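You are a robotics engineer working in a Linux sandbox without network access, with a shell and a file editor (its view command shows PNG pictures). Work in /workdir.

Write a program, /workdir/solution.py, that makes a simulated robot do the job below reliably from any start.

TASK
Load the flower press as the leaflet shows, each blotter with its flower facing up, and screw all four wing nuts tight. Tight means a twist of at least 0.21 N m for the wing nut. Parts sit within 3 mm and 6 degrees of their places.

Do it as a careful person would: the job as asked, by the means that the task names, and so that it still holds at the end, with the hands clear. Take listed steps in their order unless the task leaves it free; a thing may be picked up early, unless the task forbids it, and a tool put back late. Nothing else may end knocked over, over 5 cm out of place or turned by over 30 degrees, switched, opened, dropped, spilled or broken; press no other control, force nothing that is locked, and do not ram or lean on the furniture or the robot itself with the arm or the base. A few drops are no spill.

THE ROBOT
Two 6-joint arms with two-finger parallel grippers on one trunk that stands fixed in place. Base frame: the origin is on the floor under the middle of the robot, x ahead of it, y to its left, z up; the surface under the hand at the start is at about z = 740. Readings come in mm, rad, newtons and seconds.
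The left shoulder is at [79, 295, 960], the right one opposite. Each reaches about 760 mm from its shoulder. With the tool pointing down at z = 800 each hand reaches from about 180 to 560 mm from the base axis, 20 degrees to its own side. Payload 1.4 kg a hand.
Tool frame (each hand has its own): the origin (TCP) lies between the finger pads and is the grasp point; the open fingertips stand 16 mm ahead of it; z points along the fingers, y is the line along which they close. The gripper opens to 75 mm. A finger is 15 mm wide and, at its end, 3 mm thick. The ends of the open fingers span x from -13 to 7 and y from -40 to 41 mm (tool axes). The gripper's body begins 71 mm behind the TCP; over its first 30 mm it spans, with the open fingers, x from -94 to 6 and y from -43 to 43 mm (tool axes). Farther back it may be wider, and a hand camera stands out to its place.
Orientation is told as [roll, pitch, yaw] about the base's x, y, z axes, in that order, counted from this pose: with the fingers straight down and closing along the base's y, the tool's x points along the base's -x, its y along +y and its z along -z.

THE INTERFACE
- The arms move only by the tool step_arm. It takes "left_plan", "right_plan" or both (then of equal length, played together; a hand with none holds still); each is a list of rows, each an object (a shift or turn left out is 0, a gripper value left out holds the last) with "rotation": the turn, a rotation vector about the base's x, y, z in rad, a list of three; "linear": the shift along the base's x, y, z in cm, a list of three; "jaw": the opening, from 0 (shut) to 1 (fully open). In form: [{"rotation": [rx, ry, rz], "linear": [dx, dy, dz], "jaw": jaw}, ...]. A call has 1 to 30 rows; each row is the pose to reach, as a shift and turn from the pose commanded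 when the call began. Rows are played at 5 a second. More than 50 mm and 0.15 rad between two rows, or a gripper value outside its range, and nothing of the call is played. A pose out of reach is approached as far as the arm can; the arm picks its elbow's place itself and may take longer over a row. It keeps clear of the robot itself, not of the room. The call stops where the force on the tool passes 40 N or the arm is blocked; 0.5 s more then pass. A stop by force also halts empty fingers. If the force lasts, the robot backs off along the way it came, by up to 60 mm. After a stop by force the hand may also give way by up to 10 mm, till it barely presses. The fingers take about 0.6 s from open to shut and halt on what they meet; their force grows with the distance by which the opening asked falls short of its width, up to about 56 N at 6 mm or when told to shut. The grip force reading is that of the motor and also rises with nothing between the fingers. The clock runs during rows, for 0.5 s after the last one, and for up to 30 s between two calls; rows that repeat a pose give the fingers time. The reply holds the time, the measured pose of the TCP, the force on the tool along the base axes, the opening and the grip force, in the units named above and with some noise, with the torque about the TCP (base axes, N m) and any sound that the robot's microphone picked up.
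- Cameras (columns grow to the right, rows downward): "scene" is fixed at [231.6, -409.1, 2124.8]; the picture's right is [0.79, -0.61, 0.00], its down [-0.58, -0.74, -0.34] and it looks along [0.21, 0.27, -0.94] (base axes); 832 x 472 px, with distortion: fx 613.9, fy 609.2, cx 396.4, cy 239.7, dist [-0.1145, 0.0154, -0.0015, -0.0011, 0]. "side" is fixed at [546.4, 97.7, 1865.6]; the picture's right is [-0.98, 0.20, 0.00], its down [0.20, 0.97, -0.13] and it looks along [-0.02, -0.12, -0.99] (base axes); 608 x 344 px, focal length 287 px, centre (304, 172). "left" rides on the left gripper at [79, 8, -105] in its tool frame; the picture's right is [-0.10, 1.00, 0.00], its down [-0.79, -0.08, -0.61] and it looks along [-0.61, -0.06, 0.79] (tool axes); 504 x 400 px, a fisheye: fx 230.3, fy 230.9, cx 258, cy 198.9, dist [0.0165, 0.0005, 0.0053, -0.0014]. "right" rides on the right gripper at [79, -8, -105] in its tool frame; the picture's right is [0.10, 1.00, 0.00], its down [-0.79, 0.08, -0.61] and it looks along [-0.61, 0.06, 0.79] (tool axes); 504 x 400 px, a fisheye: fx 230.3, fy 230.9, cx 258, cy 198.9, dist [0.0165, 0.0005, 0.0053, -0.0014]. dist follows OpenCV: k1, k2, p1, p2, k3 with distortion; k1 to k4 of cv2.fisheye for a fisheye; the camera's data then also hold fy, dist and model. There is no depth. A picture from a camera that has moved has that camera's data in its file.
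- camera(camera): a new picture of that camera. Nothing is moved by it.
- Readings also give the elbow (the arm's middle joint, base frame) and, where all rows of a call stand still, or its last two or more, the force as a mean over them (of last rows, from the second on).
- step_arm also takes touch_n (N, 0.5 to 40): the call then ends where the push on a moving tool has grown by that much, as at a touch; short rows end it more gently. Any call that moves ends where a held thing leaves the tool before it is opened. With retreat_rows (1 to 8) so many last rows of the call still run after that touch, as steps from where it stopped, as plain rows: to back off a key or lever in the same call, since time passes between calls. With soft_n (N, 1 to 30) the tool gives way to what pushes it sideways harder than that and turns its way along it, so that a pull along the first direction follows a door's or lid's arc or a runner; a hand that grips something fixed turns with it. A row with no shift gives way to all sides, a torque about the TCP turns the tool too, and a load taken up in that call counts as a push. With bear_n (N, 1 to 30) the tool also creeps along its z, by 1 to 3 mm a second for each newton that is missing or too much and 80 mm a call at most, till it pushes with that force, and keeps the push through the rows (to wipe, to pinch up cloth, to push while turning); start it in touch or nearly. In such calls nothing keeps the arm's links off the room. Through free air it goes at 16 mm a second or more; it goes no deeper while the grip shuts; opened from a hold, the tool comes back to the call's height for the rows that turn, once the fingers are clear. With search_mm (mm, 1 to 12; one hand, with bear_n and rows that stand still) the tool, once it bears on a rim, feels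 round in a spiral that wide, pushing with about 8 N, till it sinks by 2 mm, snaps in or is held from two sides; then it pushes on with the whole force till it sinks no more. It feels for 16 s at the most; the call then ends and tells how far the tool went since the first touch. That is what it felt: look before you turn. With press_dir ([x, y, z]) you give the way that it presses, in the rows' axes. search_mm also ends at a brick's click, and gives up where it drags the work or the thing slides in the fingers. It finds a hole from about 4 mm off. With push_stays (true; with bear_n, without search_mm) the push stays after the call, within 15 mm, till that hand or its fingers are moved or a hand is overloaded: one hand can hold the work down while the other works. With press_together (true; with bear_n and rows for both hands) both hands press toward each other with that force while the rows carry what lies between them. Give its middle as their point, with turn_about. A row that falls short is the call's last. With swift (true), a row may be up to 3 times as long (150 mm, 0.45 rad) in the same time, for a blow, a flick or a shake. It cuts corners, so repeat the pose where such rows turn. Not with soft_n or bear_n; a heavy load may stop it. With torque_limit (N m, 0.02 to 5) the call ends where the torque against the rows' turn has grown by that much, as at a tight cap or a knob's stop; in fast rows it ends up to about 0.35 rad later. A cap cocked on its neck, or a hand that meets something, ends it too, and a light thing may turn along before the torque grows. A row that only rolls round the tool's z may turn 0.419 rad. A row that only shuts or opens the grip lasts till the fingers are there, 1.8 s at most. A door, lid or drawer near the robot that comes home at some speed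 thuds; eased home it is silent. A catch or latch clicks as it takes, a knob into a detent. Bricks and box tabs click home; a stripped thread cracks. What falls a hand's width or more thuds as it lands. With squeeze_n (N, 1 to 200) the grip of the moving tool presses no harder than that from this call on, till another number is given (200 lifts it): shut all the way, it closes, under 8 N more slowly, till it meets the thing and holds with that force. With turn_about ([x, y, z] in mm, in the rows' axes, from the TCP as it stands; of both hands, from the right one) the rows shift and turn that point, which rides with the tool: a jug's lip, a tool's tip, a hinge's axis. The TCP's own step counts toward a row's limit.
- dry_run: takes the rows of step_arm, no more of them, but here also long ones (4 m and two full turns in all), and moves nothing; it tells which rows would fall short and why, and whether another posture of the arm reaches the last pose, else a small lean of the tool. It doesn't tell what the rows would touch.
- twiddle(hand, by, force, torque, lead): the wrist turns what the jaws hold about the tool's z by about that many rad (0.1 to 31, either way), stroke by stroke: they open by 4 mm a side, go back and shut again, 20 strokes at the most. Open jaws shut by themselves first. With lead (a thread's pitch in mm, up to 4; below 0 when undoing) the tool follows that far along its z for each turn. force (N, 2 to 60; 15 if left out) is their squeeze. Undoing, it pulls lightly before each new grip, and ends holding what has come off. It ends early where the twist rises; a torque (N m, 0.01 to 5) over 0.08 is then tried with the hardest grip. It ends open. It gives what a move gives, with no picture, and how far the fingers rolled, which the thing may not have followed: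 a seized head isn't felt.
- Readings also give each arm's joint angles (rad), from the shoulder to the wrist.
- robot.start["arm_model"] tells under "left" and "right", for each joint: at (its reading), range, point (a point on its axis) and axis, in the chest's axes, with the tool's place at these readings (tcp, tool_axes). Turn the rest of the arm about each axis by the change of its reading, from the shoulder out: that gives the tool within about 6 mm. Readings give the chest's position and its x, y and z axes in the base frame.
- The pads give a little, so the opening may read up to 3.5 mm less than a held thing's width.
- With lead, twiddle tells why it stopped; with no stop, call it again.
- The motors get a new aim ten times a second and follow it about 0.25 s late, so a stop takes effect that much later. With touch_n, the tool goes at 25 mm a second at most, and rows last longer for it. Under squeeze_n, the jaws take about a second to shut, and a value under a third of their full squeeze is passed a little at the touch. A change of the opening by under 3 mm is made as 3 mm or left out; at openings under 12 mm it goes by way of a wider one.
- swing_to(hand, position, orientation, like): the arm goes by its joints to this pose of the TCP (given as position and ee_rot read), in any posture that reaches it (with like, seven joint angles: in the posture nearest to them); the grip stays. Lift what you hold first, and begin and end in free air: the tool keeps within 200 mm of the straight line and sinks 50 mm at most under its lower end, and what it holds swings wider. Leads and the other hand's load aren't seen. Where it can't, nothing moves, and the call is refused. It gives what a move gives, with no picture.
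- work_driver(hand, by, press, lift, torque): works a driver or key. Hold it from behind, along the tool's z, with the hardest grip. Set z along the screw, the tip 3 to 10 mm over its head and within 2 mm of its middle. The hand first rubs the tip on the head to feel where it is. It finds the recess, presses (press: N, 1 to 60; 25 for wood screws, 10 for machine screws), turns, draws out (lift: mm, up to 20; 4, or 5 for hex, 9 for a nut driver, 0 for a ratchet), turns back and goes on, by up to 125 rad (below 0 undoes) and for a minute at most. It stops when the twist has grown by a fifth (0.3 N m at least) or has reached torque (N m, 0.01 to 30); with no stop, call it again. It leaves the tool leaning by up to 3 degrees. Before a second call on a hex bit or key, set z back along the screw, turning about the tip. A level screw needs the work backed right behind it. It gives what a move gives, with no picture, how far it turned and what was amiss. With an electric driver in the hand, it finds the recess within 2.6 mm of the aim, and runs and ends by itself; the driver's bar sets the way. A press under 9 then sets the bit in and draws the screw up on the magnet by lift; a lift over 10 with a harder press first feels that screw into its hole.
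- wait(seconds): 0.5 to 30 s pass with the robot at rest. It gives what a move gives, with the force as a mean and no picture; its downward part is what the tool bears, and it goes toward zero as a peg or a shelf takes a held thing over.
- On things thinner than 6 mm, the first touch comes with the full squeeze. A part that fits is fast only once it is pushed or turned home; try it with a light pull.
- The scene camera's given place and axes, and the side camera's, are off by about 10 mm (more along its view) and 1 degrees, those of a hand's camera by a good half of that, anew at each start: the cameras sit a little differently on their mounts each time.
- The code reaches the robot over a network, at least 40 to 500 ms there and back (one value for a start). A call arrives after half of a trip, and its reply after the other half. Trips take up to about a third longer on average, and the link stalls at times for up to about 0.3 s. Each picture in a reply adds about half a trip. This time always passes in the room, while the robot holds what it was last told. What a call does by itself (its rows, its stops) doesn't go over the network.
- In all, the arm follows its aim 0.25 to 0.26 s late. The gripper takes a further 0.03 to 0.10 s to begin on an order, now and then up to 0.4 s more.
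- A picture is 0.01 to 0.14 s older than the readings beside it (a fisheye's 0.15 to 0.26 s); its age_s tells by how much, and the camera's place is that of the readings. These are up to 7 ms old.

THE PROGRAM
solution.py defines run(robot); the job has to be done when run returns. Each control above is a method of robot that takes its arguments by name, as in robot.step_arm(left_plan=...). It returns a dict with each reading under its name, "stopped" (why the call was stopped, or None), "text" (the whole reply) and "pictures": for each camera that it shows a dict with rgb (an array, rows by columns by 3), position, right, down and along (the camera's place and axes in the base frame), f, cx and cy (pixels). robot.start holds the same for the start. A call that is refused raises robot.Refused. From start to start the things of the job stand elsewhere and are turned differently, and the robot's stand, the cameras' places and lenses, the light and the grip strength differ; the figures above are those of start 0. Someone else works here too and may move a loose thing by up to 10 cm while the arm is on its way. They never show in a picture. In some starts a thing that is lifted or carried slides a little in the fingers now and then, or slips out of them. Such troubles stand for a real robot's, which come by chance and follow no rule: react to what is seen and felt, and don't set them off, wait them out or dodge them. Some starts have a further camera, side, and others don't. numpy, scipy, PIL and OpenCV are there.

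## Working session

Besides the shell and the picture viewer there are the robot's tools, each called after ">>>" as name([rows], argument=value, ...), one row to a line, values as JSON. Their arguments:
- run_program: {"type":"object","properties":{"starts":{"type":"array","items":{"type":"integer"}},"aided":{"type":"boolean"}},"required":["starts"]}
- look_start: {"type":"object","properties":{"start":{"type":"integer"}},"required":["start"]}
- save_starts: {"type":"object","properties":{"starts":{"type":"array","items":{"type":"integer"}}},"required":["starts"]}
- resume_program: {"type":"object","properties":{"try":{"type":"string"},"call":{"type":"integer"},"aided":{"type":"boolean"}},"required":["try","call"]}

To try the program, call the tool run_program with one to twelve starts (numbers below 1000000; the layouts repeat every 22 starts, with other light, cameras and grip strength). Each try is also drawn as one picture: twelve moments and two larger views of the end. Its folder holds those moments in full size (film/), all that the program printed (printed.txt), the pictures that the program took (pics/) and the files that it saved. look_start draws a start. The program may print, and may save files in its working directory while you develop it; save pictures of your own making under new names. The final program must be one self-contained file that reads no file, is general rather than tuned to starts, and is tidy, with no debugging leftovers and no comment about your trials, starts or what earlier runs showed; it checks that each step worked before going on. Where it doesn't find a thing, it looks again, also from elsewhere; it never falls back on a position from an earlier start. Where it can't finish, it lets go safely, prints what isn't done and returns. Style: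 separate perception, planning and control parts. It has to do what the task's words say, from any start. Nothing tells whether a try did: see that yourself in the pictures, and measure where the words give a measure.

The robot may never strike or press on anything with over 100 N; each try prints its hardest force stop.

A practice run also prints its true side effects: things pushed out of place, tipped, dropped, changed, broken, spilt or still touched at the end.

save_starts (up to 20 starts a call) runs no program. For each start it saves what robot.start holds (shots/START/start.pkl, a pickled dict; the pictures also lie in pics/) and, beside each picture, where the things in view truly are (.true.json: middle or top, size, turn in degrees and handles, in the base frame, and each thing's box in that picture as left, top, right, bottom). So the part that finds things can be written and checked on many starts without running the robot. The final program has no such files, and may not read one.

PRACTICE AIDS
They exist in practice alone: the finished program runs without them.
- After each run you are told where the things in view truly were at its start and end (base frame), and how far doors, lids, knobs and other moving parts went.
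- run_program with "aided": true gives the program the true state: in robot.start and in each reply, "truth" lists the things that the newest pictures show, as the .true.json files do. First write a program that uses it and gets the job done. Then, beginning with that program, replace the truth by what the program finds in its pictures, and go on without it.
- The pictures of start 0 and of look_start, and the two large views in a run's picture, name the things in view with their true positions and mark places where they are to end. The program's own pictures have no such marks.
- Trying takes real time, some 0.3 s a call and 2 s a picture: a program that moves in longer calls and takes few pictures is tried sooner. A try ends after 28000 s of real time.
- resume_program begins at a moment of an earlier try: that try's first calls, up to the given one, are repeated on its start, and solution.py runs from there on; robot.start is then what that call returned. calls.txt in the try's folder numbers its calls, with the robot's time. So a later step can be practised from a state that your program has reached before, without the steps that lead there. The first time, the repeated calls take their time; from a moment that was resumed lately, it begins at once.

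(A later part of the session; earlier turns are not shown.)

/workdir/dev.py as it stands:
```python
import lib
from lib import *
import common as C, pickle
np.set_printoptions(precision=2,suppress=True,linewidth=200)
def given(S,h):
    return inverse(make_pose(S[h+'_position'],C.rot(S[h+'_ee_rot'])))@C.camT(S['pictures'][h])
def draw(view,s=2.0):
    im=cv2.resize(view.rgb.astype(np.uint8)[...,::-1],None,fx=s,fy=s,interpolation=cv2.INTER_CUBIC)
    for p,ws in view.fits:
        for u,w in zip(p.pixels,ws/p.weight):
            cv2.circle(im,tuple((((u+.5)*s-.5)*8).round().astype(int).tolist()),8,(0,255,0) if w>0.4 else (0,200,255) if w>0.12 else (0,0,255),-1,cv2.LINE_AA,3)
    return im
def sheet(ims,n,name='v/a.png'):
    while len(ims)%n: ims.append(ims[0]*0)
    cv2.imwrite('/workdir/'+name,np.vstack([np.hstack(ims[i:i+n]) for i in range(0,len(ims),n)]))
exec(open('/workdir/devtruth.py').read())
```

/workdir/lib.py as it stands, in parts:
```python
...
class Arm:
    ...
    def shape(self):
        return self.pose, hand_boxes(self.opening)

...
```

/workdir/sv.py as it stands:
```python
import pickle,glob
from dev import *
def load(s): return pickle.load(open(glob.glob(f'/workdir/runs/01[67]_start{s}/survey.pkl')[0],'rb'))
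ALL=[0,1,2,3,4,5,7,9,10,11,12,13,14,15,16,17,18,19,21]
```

>>> resume_program(try="014_start6", call=723, aided=true)

```text
start 6: the program ran to its end; ended at 889 s after 96 calls; force stops 0; side effects: none; picture: runs/020_start6/film.png
truly, at the start (base frame, mm): press base middle [551.0, -10.0, 774.0], turned -95.0 degrees; felt pad middle [545.0, 445.0, 756.0], turned -88.0 degrees; pink flower blotter middle [538.0, -331.0, 755.0], turned -90.0 degrees; felt pad middle [547.0, 379.0, 756.0], turned -88.0 degrees; yellow flower blotter middle [538.0, -265.0, 755.0], turned -90.0 degrees; press board middle [553.0, 181.0, 759.0], turned -88.0 degrees; felt pad middle [549.0, 313.0, 756.0], turned -88.0 degrees; blue flower blotter middle [538.0, -463.0, 755.0], turned -90.0 degrees; felt pad middle [551.0, 247.0, 756.0], turned -88.0 degrees; purple flower blotter middle [538.0, -397.0, 755.0], turned -90.0 degrees; press board middle [538.0, -199.0, 759.0], turned -90.0 degrees; brass washer middle [534.0, 125.0, 754.0], turned -88.0 degrees; brass washer middle [574.0, 126.0, 754.0], turned -88.0 degrees; brass washer middle [518.0, -144.0, 754.0], turned -90.0 degrees; brass washer middle [558.0, -144.0, 754.0], turned -90.0 degrees; wing nut middle [494.0, 124.0, 753.0], turned -88.0 degrees
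truly, at the end (base frame, mm): press base middle [327.0, -1.0, 774.0], turned -107.0 degrees; felt pad middle [315.0, -43.0, 775.0], turned -107.0 degrees; pink flower blotter middle [341.0, 42.0, 770.0], turned -107.0 degrees; felt pad middle [340.0, 40.0, 775.0], turned -107.0 degrees; yellow flower blotter middle [341.0, 42.0, 780.0], turned -107.0 degrees; press board middle [339.0, 41.0, 788.0], turned -107.0 degrees; felt pad middle [314.0, -44.0, 765.0], turned -107.0 degrees; blue flower blotter middle [315.0, -44.0, 770.0], turned -107.0 degrees; felt pad middle [340.0, 42.0, 765.0], turned -107.0 degrees; purple flower blotter middle [315.0, -44.0, 780.0], turned -107.0 degrees; press board middle [315.0, -43.0, 787.0], turned -107.0 degrees; brass washer middle [285.0, 58.0, 794.0], turned -109.0 degrees; brass washer middle [395.0, 24.0, 795.0], turned -108.0 degrees; brass washer middle [259.0, -26.0, 794.0], turned -108.0 degrees; brass washer middle [371.0, -58.0, 805.0], turned -85.0 degrees; wing nut middle [285.0, 59.0, 803.0], turned -117.0 degrees
; the commanded pose is now the measured one ['stopped in row 13 (left hand): the torque grew by the amount asked; the commanded pose is now the measured one']
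791 lim0.30 1 hand -106.5 z 817.2 dq [0 0 0 0 0 0] F [-0.2, 0.3, 1.0] Tz 0.08 W [795.0] w 11.3 nut -88.0 base ([347.0, 11.0, 774.0], -92.0) rel 4.0
793 open 1 hand -106.5 z 816.8 dq [ 0 -1  0  1  0  0] F [-0.9, 0.8, 0.1] Tz 0.04 W [795.0] w 46.1 nut -88.0 base ([347.0, 11.0, 774.0], -92.0) rel 4.0
795 back 1 hand -89.0 z 815.8 dq [-1  3 -5 10  0 12] F [-1.4, 0.2, -0.3] Tz -0.01 W [795.0] w 46.1 nut -88.0 base ([347.0, 11.0, 774.0], -92.0) rel 4.0
[ 0.45  0.25  0.13  0.23  0.05 -0.03]
798 shut 1 hand -87.7 z 816.5 dq [-1 -1  0  4 -1  8] F [-2.3, 1.2, 1.2] Tz 0.11 W [795.0] w 11.9 nut -88.0 base ([347.0, 11.0, 774.0], -92.0) rel 4.0
800 press 1 hand -87.7 z 815.8 dq [ -2  52  32 -79  -2   7] F [-0.3, -0.7, 14.4] Tz -0.1 W [794.0] w 11.9 nut -88.0 base ([347.0, 11.0, 774.0], -92.0) rel 4.0
   # 801 step_arm stopped in row 15 (left hand): the torque grew by the amount asked; the commanded pose is now the measured one ['stopped in row 15 (left hand): the torque grew by the amount asked; the commanded pose is now the measured one']
802 lim0.45 1 hand -106.7 z 816.3 dq [0 0 0 0 0 0] F [-0.9, 1.1, -0.4] Tz 0.05 W [795.0] w 11.3 nut -88.0 base ([345.0, 12.0, 774.0], -91.0) rel 3.0
804 open 1 hand -106.7 z 814.8 dq [ 0 -2 -3 11  2  0] F [-0.5, -0.1, 0.6] Tz 0.07 W [795.0] w 46.1 nut -88.0 base ([345.0, 12.0, 774.0], -91.0) rel 3.0
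806 back 1 hand -89.2 z 815.0 dq [-5 -6  2  9 -6 12] F [0.0, -0.1, 0.3] Tz -0.04 W [795.0] w 46.1 nut -88.0 base ([345.0, 12.0, 774.0], -91.0) rel 3.0
[-0.39  0.53 -0.58  0.15  0.19  0.2 ]
811 shut 1 hand -87.8 z 815.9 dq [ -2 -17   6   2  -1   8] F [0.9, -1.1, -0.8] Tz -0.03 W [795.0] w 11.9 nut -88.0 base ([345.0, 12.0, 774.0], -91.0) rel 3.0
813 press 1 hand -87.7 z 815.2 dq [ -2  36  37 -80  -5   6] F [0.5, -0.9, 13.3] Tz -0.06 W [794.0] w 11.9 nut -88.0 base ([345.0, 12.0, 774.0], -91.0) rel 3.0
815 lim0.70 0 hand -134.3 z 813.4 dq [ -3  44  23 -58  11 -50] F [-2.5, -3.7, 14.2] Tz 0.44 W [794.0] w 11.6 nut -114.0 base ([328.0, -1.0, 774.0], -105.0) rel -9.0
817 press 0 hand -136.5 z 814.8 dq [  2 -12 -11  20  13  -9] F [-1.9, 1.1, -0.2] Tz 0.25 W [794.0] w 11.3 nut -117.0 base ([327.0, -1.0, 774.0], -107.0) rel -10.0
819 open 0 hand -137.2 z 815.4 dq [  3 -14  -6  15  13   4] F [-0.6, -0.3, -0.7] Tz 0.06 W [794.0] w 46.1 nut -117.0 base ([327.0, -1.0, 774.0], -107.0) rel -10.0
```

```bash
cd /workdir && head -30 runs/020_start6/printed.txt | cut -c1-230
```

```text
725 open 1 hand 26.3 z 817.6 dq [-2 -1  2 -8 -2 -3] F [-1.2, 0.6, -0.5] Tz -0.03 W [795.0] w 46.4 nut -54.0 base ([348.0, 9.0, 774.0], -92.0) rel 38.0
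727 back 0 hand -53.4 z 816.9 dq [ -3  -2   4  -6  -3 -12] F [-0.8, 1.4, -0.5] Tz 0.02 W [795.0] w 46.4 nut -54.0 base ([348.0, 9.0, 774.0], -92.0) rel 38.0
[-0.22 -0.28 -0.63  0.12 -0.02 -0.02]
730 shut 1 hand -54.3 z 815.9 dq [ -5  -5   6  -7  -9 -10] F [-0.5, 0.5, -0.4] Tz 0.02 W [795.0] w 11.9 nut -54.0 base ([347.0, 9.0, 774.0], -92.0) rel 38.0
732 press 1 hand -54.3 z 815.1 dq [ -6  46  37 -87  -8 -11] F [-0.7, 0.3, 13.6] Tz -0.01 W [795.0] w 11.9 nut -54.0 base ([347.0, 9.0, 774.0], -92.0) rel 38.0
734 more 1 hand -57.3 z 815.0 dq [ -2  49  32 -81  -4 -24] F [-1.0, 1.3, 14.1] Tz 0.1 W [795.0] w 11.6 nut -54.0 base ([347.0, 9.0, 774.0], -92.0) rel 38.0
736 more 1 hand -61.3 z 814.9 dq [ -2  49  30 -78  -4 -24] F [-1.0, 1.7, 12.7] Tz 0.05 W [795.0] w 11.6 nut -54.0 base ([347.0, 9.0, 774.0], -92.0) rel 38.0
738 more 1 hand -65.6 z 814.8 dq [ -4  47  33 -79  -7 -21] F [-0.9, 0.0, 13.9] Tz -0.03 W [795.0] w 11.6 nut -54.0 base ([347.0, 9.0, 774.0], -92.0) rel 38.0
740 more 1 hand -69.8 z 814.7 dq [ -5  48  31 -77  -9 -18] F [-2.1, 1.0, 13.1] Tz 0.0 W [795.0] w 11.3 nut -54.0 base ([347.0, 9.0, 774.0], -92.0) rel 38.0
742 more 1 hand -72.7 z 814.5 dq [ -3  52  25 -69  -9 -36] F [-1.6, 1.3, 12.6] Tz 0.11 W [795.0] w 11.3 nut -54.0 base ([347.0, 9.0, 774.0], -92.0) rel 38.0
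744 more 1 hand -76.2 z 814.6 dq [ -1  48  31 -75  -6 -42] F [-0.1, 1.2, 12.6] Tz 0.23 W [795.0] w 11.3 nut -57.0 base ([347.0, 9.0, 774.0], -92.0) rel 35.0
746 more 1 hand -80.2 z 814.2 dq [ -1  51  25 -68  -7 -43] F [-1.9, -0.3, 13.3] Tz 0.24 W [795.0] w 11.3 nut -61.0 base ([347.0, 9.0, 774.0], -92.0) rel 31.0
748 more 1 hand -83.8 z 814.3 dq [  0  46  33 -76  -4 -49] F [-0.3, -0.1, 12.4] Tz 0.25 W [795.0] w 11.3 nut -65.0 base ([347.0, 9.0, 774.0], -92.0) rel 27.0
750 more 1 hand -87.4 z 814.3 dq [  0  46  33 -75  -5 -55] F [-0.7, 0.1, 13.8] Tz 0.29 W [795.0] w 11.3 nut -69.0 base ([347.0, 9.0, 774.0], -92.0) rel 23.0
752 more 1 hand -91.5 z 814.3 dq [  0  47  32 -73  -3 -52] F [-0.7, -0.4, 12.9] Tz 0.32 W [795.0] w 11.3 nut -73.0 base ([347.0, 9.0, 774.0], -92.0) rel 19.0
754 more 1 hand -95.3 z 814.2 dq [  0  51  26 -65  -4 -58] F [0.6, 0.2, 12.6] Tz 0.33 W [795.0] w 11.3 nut -76.0 base ([347.0, 9.0, 774.0], -92.0) rel 16.0
756 more 1 hand -99.4 z 814.3 dq [  0  50  27 -66  -4 -56] F [-0.4, -0.9, 12.7] Tz 0.34 W [795.0] w 11.3 nut -80.0 base ([347.0, 9.0, 774.0], -92.0) rel 12.0
758 more 1 hand -102.6 z 814.2 dq [  1  50  27 -65  -3 -68] F [-1.1, -0.7, 14.4] Tz 0.39 W [794.0] w 11.3 nut -84.0 base ([347.0, 9.0, 774.0], -92.0) rel 8.0
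760 more 1 hand -106.4 z 814.3 dq [  2  46  33 -70  -1 -71] F [0.1, 0.1, 13.2] Tz 0.42 W [794.0] w 11.3 nut -87.0 base ([347.0, 9.0, 774.0], -92.0) rel 5.0
763 press 1 hand -106.4 z 815.2 dq [ -2  -2  -7  16  -3 -27] F [0.2, 0.5, -0.4] Tz 0.2 W [795.0] w 11.3 nut -88.0 base ([347.0, 9.0, 774.0], -92.0) rel 4.0
765 open 1 hand -107.1 z 815.7 dq [ -4  -1  -6   6  -3 -16] F [-1.4, 0.5, -0.7] Tz 0.05 W [795.0] w 46.1 nut -88.0 base ([347.0, 9.0, 774.0], -92.0) rel 4.0
767 back 1 hand -88.3 z 816.5 dq [-6  7 -9  5 -5 -7] F [-1.3, 1.6, -2.3] Tz -0.02 W [795.0] w 46.1 nut -88.0 base ([347.0, 9.0, 774.0], -92.0) rel 4.0
[-0.14  0.25 -0.22  0.07  0.05  0.13]
773 shut 1 hand -87.9 z 816.8 dq [ -6  -6   0   1  -5 -14] F [0.2, 1.8, 0.1] Tz -0.02 W [795.0] w 11.9 nut -88.0 base ([347.0, 9.0, 774.0], -92.0) rel 4.0
775 press 1 hand -87.8 z 816.1 dq [ -8  46  32 -82  -9 -17] F [-0.7, -0.8, 12.6] Tz -0.1 W [794.0] w 11.9 nut -88.0 base ([347.0, 9.0, 774.0], -92.0) rel 4.0
   # 776 step_arm stopped in row 13 (left hand): the torque grew by the amount asked; the commanded pose is now the measured one ['stopped in row 13 (left hand): the torque grew by the amount asked; the commanded pose is now the m
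777 lim0.20 1 hand -106.4 z 815.9 dq [0 0 0 0 0 0] F [0.2, -0.6, -0.8] Tz 0.05 W [795.0] w 11.3 nut -88.0 base ([347.0, 10.0, 774.0], -92.0) rel 4.0
779 open 1 hand -106.7 z 815.8 dq [-1 -2  2 -1  1  4] F [-0.4, 0.5, 0.3] Tz -0.01 W [795.0] w 46.1 nut -88.0 base ([347.0, 10.0, 774.0], -92.0) rel 4.0
781 back 1 hand -88.8 z 815.1 dq [ 1 -2 -1  7  2 11] F [0.2, -1.2, 0.1] Tz -0.04 W [795.0] w 46.1 nut -88.0 base ([347.0, 10.0, 774.0], -92.0) rel 4.0
[ 0.55 -0.66  1.06 -0.13 -0.03  0.18]
```

```bash
cd /workdir
sed -n 1,60p runs/008_start6/solution.py | cut -c1-260; echo ------; sed -n 4,40p runs/013_start6/solution.py | cut -c1-300
```

```text
import sys; sys.path.insert(0,'/workdir')
from rig import *
def run(robot):
    R,sc,L,Rt=boot(robot)
    save('boot',R,sc,L,Rt)
    base=sc.of_kind('base')[0]; trays=sc.of_kind('tray')
    try:
        h=L if base.position[1]>-20 else Rt
        def goal():
            p=apply(base.pose,[-58,0,68]); y=yaw_of(base.pose)
            for t in np.arange(0,0.8,0.02):
                g=tool(p,y,t); g=g@make_pose([7,0,6])
                if h.arm.angles_for(shifted(g,[0,0,40]))[1]>0.05: print('tilt',t); return g
        h.move(shifted(goal(),[0,0,60]),opening=50); snap(h); h.move(shifted(goal(),[0,0,30])); snap(h)
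        g=goal(); h.move(g,speed=10); settle(h,g); snap(h,'between'); print(err(h,goal()))
        for o in (62,66,69,72,75):
            h.set_opening(o); print(o,h.arm.opening,R.last[h.name+'_grasp_force'],h.force,err(h,g))
        snap(h,'spread'); print(tr(R,'base'))
        rel=inverse(base.pose)@h.pose; b0=base.pose
        sc.reset(base,base.pose,spread(1,1,.01,.02),h.arm)
        xw=min(t.position[0] for t in trays)-85-80-25; d=b0[0,3]-xw
        path=[shifted(b0,-b0[:3,0]*d*f) for f in (0.15,0.5,1)]; path+=[level_pose(xw,0,740,0)]
        for b in path:
            h.move(b@rel,speed=12); print('goal',b[:3,3],h.force,h.stopped,h.arm.opening)
            sc.loosen(base,spread(1,1,.01,.03)); print(snap(h,'drag'),base.position,np.degrees(yaw_of(base.pose)),np.degrees(lean_of(base.pose)),tr(R,'base'))
            if h.stopped: break
        h.set_opening(50); sc.reset(base,level_pose(*base.position[:2],740,yaw_of(base.pose)),spread(2,1e-3,1e-5,0.02))
        h.move(shifted(h.pose,[0,0,60])); snap(h); h.move(tool(base.position+[20,0,130])); snap(h); print(base.position,tr(R,'base'))
        h.move(tool([330,330*h.side,900],0,0))
        save('dragged',R,sc,L,Rt)
    finally: dump(R)
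------
    R,sc,L,Rt=restore('012_start6/pecked',robot); refresh(sc)
    base=sc.of_kind('base')[0]; h=L
    try:
        w=sc.of_kind('nut')[0]; stack,end=1,-1
        foot=lambda: apply(inverse(base.pose)@w.pose,[0,0,-8])-stud_tip(stack,end)
        def look(tag):
            sc.loosen(w,spread(.1,.2,.01,.03)); sc.loosen(base,spread(.3,1e-3,1e-5,.004)); ok=snap(h,tag); e=foot()
            print(R.n,tag,ok,'foot',e,'yaw %.0f'%np.degrees(yaw_of(w.pose)),'sup %.2f %.2f'%(w.support,base.support),'lean %.1f'%np.degrees(lean_of(w.pose)),'F',h.force,'T',R.last['left_torque'],h.arm.opening,tr(R,'nut',w.position),tr(R,'base')); return e
        for k in range(3):
            h.play([shifted(h.commanded,[0,0,-3])]*2); look('deeper')
        h.play([shifted(h.commanded,[0,0,5])]*2); look('eased')
        axis=lambda: apply(base.pose,stud_tip(stack,end))
        def twist(angle,dz=0,**kw):
            n=int(np.ceil(abs(angle)/0.35)); p=h.pose
            p=shifted(make_pose(p[:3,3],p[:3,:3]),[0,0,0]); lag=twist_between(h.reading,h.commanded)*[0,0,1,0,0,0]
            cs=[nudged(h.reading_for(shifted(swung(p,axis(),UP*angle*(i+1)/n),[0,0,dz*(i+1)/n])),lag) for i in range(n)]
            h.play(cs+cs[-1:],swift=True,**kw)
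        twist(-np.pi/2); look('turned'); twist(-np.pi/2); look('turned')
        for k in range(6):
            h.set_opening(46); sc.reset(w,w.pose,spread(.3,.3,0.02,0.05),base); look('open')
            g=lambda yaw: tool(np.r_[axis()[:2],w.position[2]+4],yaw)@make_pose([1,0,-9])
            y=wrap(yaw_of(w.pose)-0.9,np.pi)+0.9; y0=yaw_of(h.pose@make_pose([0,0,0],TOOL_DOWN))
            n=9; cs=[h.reading_for(g(y0+(y-y0)*(i+1)/n)) for i in range(n)]; h.play(cs+cs[-1:],swift=True); look('back'); print(err(h,g(y)))
            h.set_opening(0,squeeze_n=15); sc.reset(w,w.pose,spread(.5,.3,0.02,0.05),h.arm)
            twist(-np.pi); look('turned')
        h.set_opening(46); sc.reset(w,w.pose,spread(.3,.3,0.02,0.05),base); look('open')
        save('turned',R,sc,L,Rt)
    finally: dump(R)
```

```bash
cd /workdir && cat > d4.py <<'EOF'
from sv import *
F=pickle.load(open('fitted.pkl','rb'))
views,bodies,truth=F[17]
ims=[cv2.resize(views[i][0].rgb[...,::-1],None,fx=1.5,fy=1.5) for i in (0,6)]
f=cv2.imread('runs/020_start6/film.png'); print(f.shape)
f=cv2.resize(f,None,fx=1512/f.shape[1],fy=1512/f.shape[1])
cv2.imwrite('v/a.png',np.vstack([np.hstack(ims),f[-460:,:1512]]))
EOF
python3 d4.py
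```

```text
(1000, 1280, 3)
```

View /workdir/v/a.png

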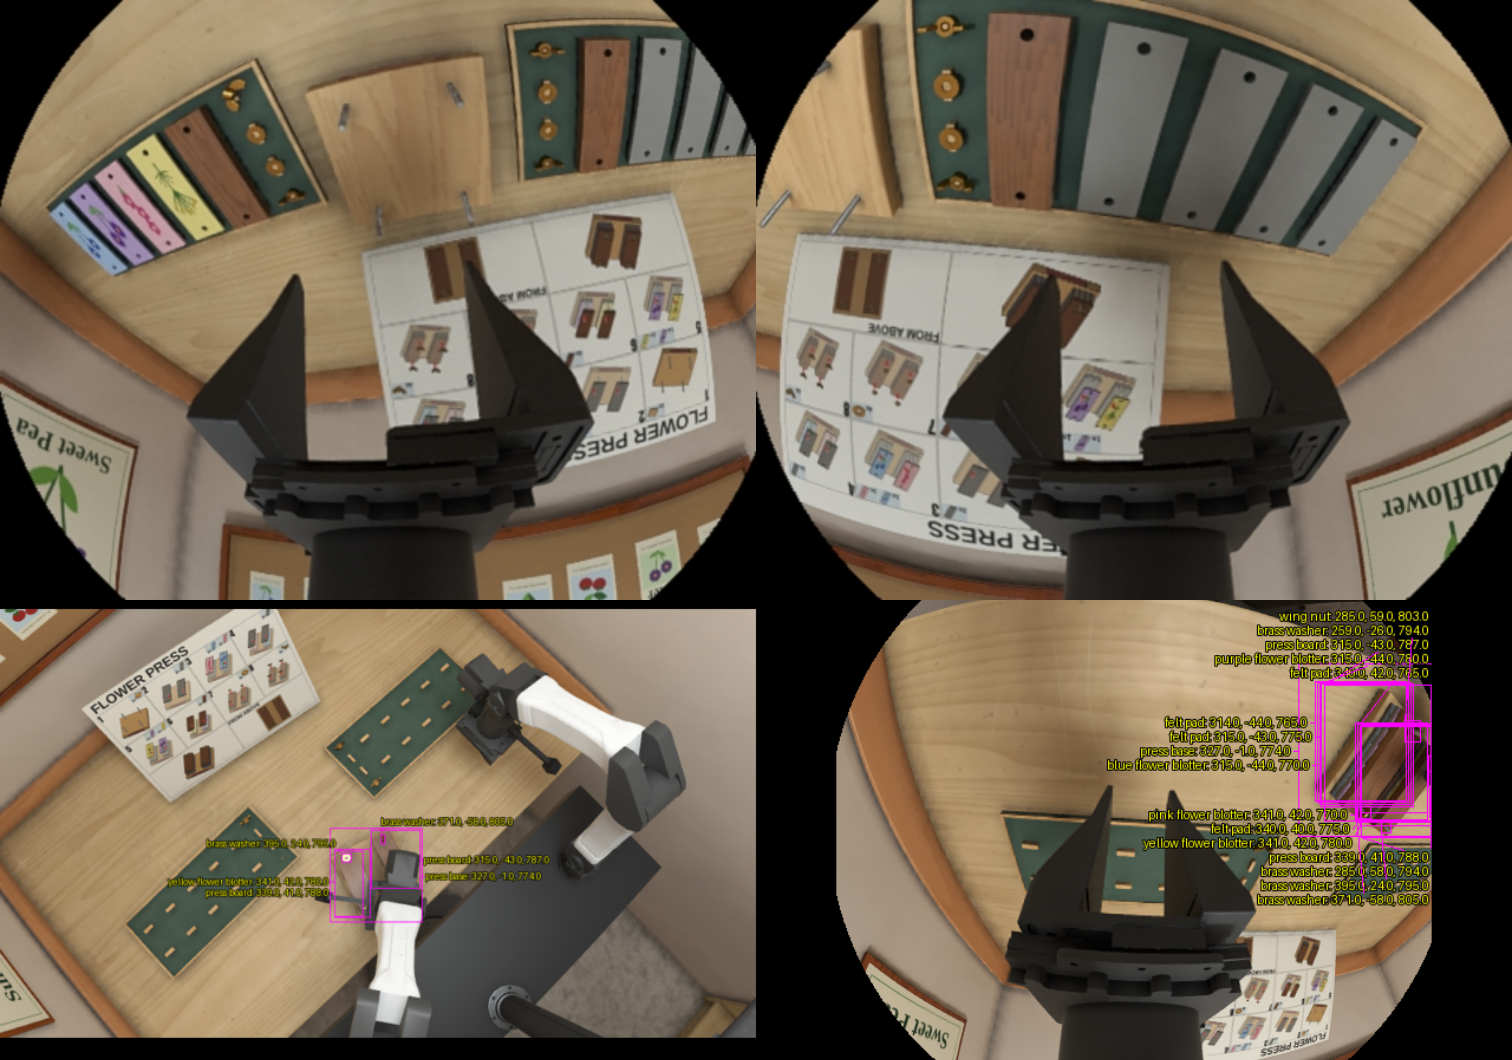

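```bash
cd /workdir; ls; wc -l src/*.py *.py; cat src/p0_geometry.py src/p1_model.py
```

```text
X0.pkl
__pycache__
a1.py
a10.py
a2.py
a3.py
a4.py
a5.py
a6.py
a7.py
a8.py
a9.py
b1.py
b2.py
b3.py
b4.py
b5.py
b6.py
b7.py
build.py
c1.py
c2.py
c3.py
c4.py
c5.py
c6.py
c7.py
common.py
d1.py
d2.py
d3.py
d4.py
dev.py
devtruth.py
e1.py
fitted.pkl
fpts.pkl
holes0.pkl
holes6.pkl
holes8.pkl
kin.py
lib.py
pics
poses.pkl
rig.py
runs
sh.py
shots
solution.py
src
start0
sv.py
v
   113 src/p0_geometry.py
   151 src/p1_model.py
   239 src/p2_vision.py
   243 src/p3_scene.py
    84 src/p5_control.py
    15 a1.py
    14 a10.py
    17 a2.py
    16 a3.py
    41 a4.py
    15 a5.py
    13 a6.py
    14 a7.py
    33 a8.py
    47 a9.py
    20 b1.py
    38 b2.py
    24 b3.py
    39 b4.py
    25 b5.py
    11 b6.py
    18 b7.py
     8 build.py
    11 c1.py
     6 c2.py
    16 c3.py
    14 c4.py
    20 c5.py
    15 c6.py
    13 c7.py
    42 common.py
    33 d1.py
    18 d2.py
    20 d3.py
     7 d4.py
    16 dev.py
    12 devtruth.py
     9 e1.py
    27 kin.py
   830 lib.py
   117 rig.py
     5 sh.py
    37 solution.py
     4 sv.py
  2510 total
"""Load the flower press as its leaflet shows and screw the four wing nuts tight.

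Lengths are in mm and angles in rad, in the robot's base frame unless said otherwise.
A pose is a 4 x 4 matrix; a twist is a shift followed by a rotation vector.
"""
import itertools

import cv2
import numpy as np
from scipy import ndimage
from scipy.spatial.transform import Rotation

# ======================================================================================
# Geometry
# ======================================================================================

UP = np.array([0.0, 0.0, 1.0])
TOOL_DOWN = np.diag([-1.0, 1.0, -1.0])


def unit(vectors):
    vectors = np.asarray(vectors, float)
    return vectors / np.maximum(np.linalg.norm(vectors, axis=-1, keepdims=True), 1e-12)


def turn(rotation_vector):
    return cv2.Rodrigues(np.asarray(rotation_vector, float))[0]


def turn_between(first, second):
    """Rotation vector, in the outer axes, that takes the first matrix to the second."""
    return Rotation.from_matrix(second[:3, :3] @ first[:3, :3].T).as_rotvec()


def make_pose(position, rotation=np.eye(3)):
    pose = np.eye(4)
    pose[:3, :3], pose[:3, 3] = rotation, position
    return pose


def level_pose(x, y, z, yaw):
    return make_pose([x, y, z], turn(UP * yaw))


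def inverse(pose):
    return make_pose(-pose[:3, :3].T @ pose[:3, 3], pose[:3, :3].T)


def squared_up(pose):
    """The pose with rounding errors taken out of its rotation."""
    left, _, right = np.linalg.svd(pose[:3, :3])
    return make_pose(pose[:3, 3], left @ right)


def apply(pose, points):
    return np.asarray(points, float) @ pose[:3, :3].T + pose[:3, 3]


def shifted(pose, shift):
    return make_pose(pose[:3, 3] + shift, pose[:3, :3])


def nudged(pose, twist):
    """The pose shifted, and turned about its own origin."""
    return make_pose(pose[:3, 3] + twist[:3], turn(twist[3:]) @ pose[:3, :3])


def swung(pose, pivot, rotation_vector):
    rotation = turn(rotation_vector)
    return make_pose(pivot + rotation @ (pose[:3, 3] - pivot), rotation @ pose[:3, :3])


def twist_between(first, second):
    return np.r_[second[:3, 3] - first[:3, 3], turn_between(first, second)]


def yaw_of(pose):
    return np.arctan2(pose[1, 0], pose[0, 0])


def lean_of(pose):
    """Angle between the pose's z axis and the upward direction."""
    return np.arccos(np.clip(pose[2, 2], -1, 1))


def wrap(angle, period=2 * np.pi):
    return (angle + period / 2) % period - period / 2


def spread(across, height, lean, yaw):
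    """Covariance of a twist from its standard deviations."""
    return np.diag(np.square([across, across, height, lean, lean, yaw]))


def box(x, y, z):
    """A box, as its low and its high corner, from its three ranges."""
    return np.sort(np.array([x, y, z], float), axis=1).T


def first_hits(origin, directions, boxes):
    """Distance along each ray to the nearest of the boxes (inf where it meets none)."""
    slowness = 1 / np.where(np.abs(directions) < 1e-9, 1e-9, directions)[:, None]
    low, high = (boxes[:, 0] - origin) * slowness, (boxes[:, 1] - origin) * slowness
    enter, leave = np.minimum(low, high).max(2), np.maximum(low, high).min(2)
    return np.where((enter < leave) & (enter > 0), enter, np.inf).min(1)


def box_distances(points, boxes):
    """Signed distance from each point to the nearest of the boxes."""
    outside = np.maximum(boxes[:, 0] - points[:, None], points[:, None] - boxes[:, 1])
    return (np.linalg.norm(np.maximum(outside, 0), axis=2) + np.minimum(outside.max(2), 0)).min(1)


# ======================================================================================
# The kit and the hand: shapes, colours and the leaflet's recipe
# ======================================================================================

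TABLE_Z = 740.0
PLATE_LENGTH, PLATE_WIDTH, HOLE_X, HOLE_RADIUS = 140.0, 46.0, 58.0, 3.6
THICKNESS = {"felt": 6.0, "board": 12.0, "yellow": 4.0, "pink": 4.0, "purple": 4.0, "blue": 4.0,
             "washer": 2.0}
BASE_LENGTH, BASE_WIDTH, BASE_HEIGHT = 160.0, 150.0, 22.0
STUD_Y, STUD_RADIUS, STUD_TOP = 44.0, 2.9, 68.0
WASHER_RADIUS, WASHER_BORE = 9.0, 3.5
HUB_RADIUS, HUB_HEIGHT, NUT_BORE, WING_THICKNESS = 6.4, 8.0, 3.0, 2.8
WING_OUTLINE = np.array([(5.5, -5.5), (10.5, -3.5), (14.3, 0.0), (15.5, 4.0), (14.7, 8.0), (9.2, 8.0), (5.5, 1.5)])
TRAY_X, TRAY_Y, TRAY_RIM, TRAY_FLOOR, TRAY_HEIGHT, TRAY_REST = 80.0, 187.5, 5.0, 5.0, 9.0, 13.0
SMALL_PARTS_Y, FIRST_PLATE_Y, PLATE_PITCH = -162.5, -107.5, 66.0
WASHER_PEGS_X, NUT_PEGS_X = (-20.0, 20.0), (-60.0, 60.0)

# Colours as multiples of the table's, which cancels the light and the camera's cast.
COLOURS = {"felt": (0.70, 0.80, 1.02), "board": (0.67, 0.54, 0.51), "yellow": (1.10, 1.17, 0.99),
           "pink": (1.05, 0.96, 1.33), "purple": (0.86, 0.86, 1.47), "blue": (0.78, 1.04, 1.57),
           "wood": (1.05, 1.01, 0.99), "lining": (0.27, 0.38, 0.42), "steel": (0.66, 0.72, 0.89),
           "washer": (0.72, 0.56, 0.30), "nut": (0.45, 0.36, 0.17), "finger": (0.22, 0.24, 0.27)}

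# A finger at levels along the tool's z: x of its back, and its thickness. Its front is flat.
FINGER_Z = np.array([16.0, 13.0, 8.0, 0.0, -10.0, -20.0, -30.0, -40.0, -50.0, -60.0, -70.0])
FINGER_BACK = np.array([-5.8, -8.3, -13.1, -19.2, -25.4, -31.9, -38.2, -45.9, -52.0, -58.0, -64.0])
FINGER_THICKNESS = np.array([2.6, 3.3, 4.1, 5.5, 7.2, 11.1, 15.3, 19.5, 23.5, 25.4, 26.0])
FINGER_FRONT, FINGER_TIP, FULL_OPENING = 6.8, 16.0, 75.0


class Edges:
    """Points on the borders of flat faces, each with the way out of its face and that face's normal."""

    def __init__(self, points, outward, normal, colour, needs_wall=False, needs_drop=False):
        self.points, self.outward = np.asarray(points, float), np.asarray(outward, float)
        self.normal, self.colour = np.asarray(normal, float), colour
        self.needs_wall, self.needs_drop = needs_wall, needs_drop

    @classmethod
    def rectangle(cls, half_x, half_y, z, colour, sense=1, step=5.0, **options):
        points, outward = [], []
        for axis, (reach, span) in enumerate([(half_x, half_y), (half_y, half_x)]):
            for side, along in itertools.product((-1, 1), np.linspace(2.5 - span, span - 2.5, int(2 * span / step))):
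                points.append([side * reach, along, z] if axis == 0 else [along, side * reach, z])
                outward.append(np.eye(3)[axis] * side * sense)
        return cls(points, outward, UP, colour, **options)

    @classmethod
    def circle(cls, x, z, radius, colour, sense=1, count=12):
        angles = np.arange(count) * 2 * np.pi / count
        ring = np.stack([np.cos(angles), np.sin(angles), 0 * angles], 1)
        return cls(ring * radius + [x, 0, z], ring * sense, UP, colour)


def stud_tip(stack, end):
    """Tip of a stud in the base's frame; stack is +1 for the left one, end +1 for the far one."""
    return np.array([end * HOLE_X, stack * STUD_Y, STUD_TOP])


STUDS = list(itertools.product((1, -1), (1, -1)))

# The corners of a wing nut's three convex parts; its origin is the top of its hub, its wings lie along y.
NUT_PARTS = [np.vstack([Edges.circle(0, z, HUB_RADIUS, "nut", count=16).points for z in (-HUB_HEIGHT, 0)])]
NUT_PARTS += [np.array([[face * WING_THICKNESS / 2, side * y, z] for face in (-1, 1) for y, z in WING_OUTLINE])
              for side in (-1, 1)]


def shape_of(kind):
    """Boxes and edges of a thing. Trays and the base have their origin on the table, the rest in the middle."""
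    if kind == "tray":
        x, y, z = TRAY_X + TRAY_RIM, TRAY_Y + TRAY_RIM, (0, TRAY_HEIGHT)
        boxes = [box((-x, x), (-y, y), (0, TRAY_FLOOR))]
        boxes += [box((s * TRAY_X, s * x), (-y, y), z) for s in (-1, 1)]
        boxes += [box((-x, x), (s * TRAY_Y, s * y), z) for s in (-1, 1)]
        boxes += [box((peg - 2, peg + 2), (SMALL_PARTS_Y - 2, SMALL_PARTS_Y + 2), (0, TRAY_REST + 2))
                  for peg in WASHER_PEGS_X + NUT_PEGS_X]
        boxes += [box((peg - 10, peg + 10), (SMALL_PARTS_Y - 3, SMALL_PARTS_Y + 3), (0, TRAY_REST))
                  for peg in WASHER_PEGS_X]
        edges = [Edges.rectangle(TRAY_X, TRAY_Y, TRAY_HEIGHT, "wood", -1, 7.0),
                 Edges.rectangle(x, y, TRAY_HEIGHT, "wood", 1, 7.0, needs_wall=True)]
    elif kind == "base":
        x, y = BASE_LENGTH / 2, BASE_WIDTH / 2
        boxes = [box((-x, x), (-y, y), (0, BASE_HEIGHT))]
        boxes += [box(tip[0] + np.array([-2, 2]), tip[1] + np.array([-2, 2]), (BASE_HEIGHT, STUD_TOP))
                  for tip in itertools.starmap(stud_tip, STUDS)]
        edges = [Edges.rectangle(x, y, BASE_HEIGHT, "wood", step=4.0)]
    elif kind == "washer":
        z = THICKNESS[kind] / 2
        boxes = [box((-7.5, 7.5), (-4.5, 4.5), (-z, z)), box((-4.5, 4.5), (-7.5, 7.5), (-z, z))]
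        edges = [Edges.circle(0, z, WASHER_RADIUS, kind, count=32), Edges.circle(0, z, WASHER_BORE, kind, -1)]
    elif kind == "nut":
        boxes = [box((-5, 5), (-4, 4), (-HUB_HEIGHT, 0)), box((-4, 4), (-5, 5), (-HUB_HEIGHT, 0))]
        boxes += [box((-1.2, 1.2), (side * 8, side * 14.5), (-2, 7.5)) for side in (-1, 1)]
        edges = [Edges.circle(0, 0, HUB_RADIUS, "washer", count=20), Edges.circle(0, 0, NUT_BORE, "washer", -1)]
    else:
        x, y, z = PLATE_LENGTH / 2, PLATE_WIDTH / 2, THICKNESS[kind] / 2
        boxes = [box((-x, x), (-y, y), (-z, z))]
        edges = [Edges.rectangle(x, y, z, kind, step=4.0)]
        edges += [Edges.circle(end * HOLE_X, z, HOLE_RADIUS, kind, -1) for end in (-1, 1)]
    return np.array(boxes), edges


def hand_boxes(opening):
    """Boxes, in the tool frame, that enclose the fingers and the gripper's body."""
    boxes = [box((-94, 7), (-52, 52), (-160, -68))]
    for side, level in itertools.product((-1, 1), range(len(FINGER_Z) - 1)):
        inner = side * opening / 2
        boxes.append(box((FINGER_BACK[level + 1], FINGER_FRONT), (inner, inner + side * FINGER_THICKNESS[level + 1]),
                         FINGER_Z[level:level + 2]))
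    return np.array(boxes)


class Body:
    """A rigid thing. Its pose is kept relative to its carrier: the table (None), another thing or a hand."""

    def __init__(self, kind, pose, carrier, block):
        self.kind, self.block = kind, block
        self.boxes, self.edges = shape_of(kind)
        self.seen, self.support, self.squash = 0.0, 0.0, 1.0
        self.put(pose, carrier)

    def put(self, pose, carrier):
        self.carrier = carrier
        self.local = squared_up(inverse(carrier.pose) @ pose if carrier else pose)

    @property
    def pose(self):
        return self.carrier.pose @ self.local if self.carrier else self.local

    @property
    def position(self):
        return self.pose[:3, 3]

    def chain(self):
        """The body and all that carries it."""
        link = self
        while link:
            yield link
            link = link.carrier

    def state(self):
        return self.local

    def restore(self, state, change):
        self.local = nudged(state, change)

    def twist_per_change(self):
        """How the body's twist in the base frame follows from a change of its state."""
        return np.kron(np.eye(2), self.carrier.pose[:3, :3] if self.carrier else np.eye(3))
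```

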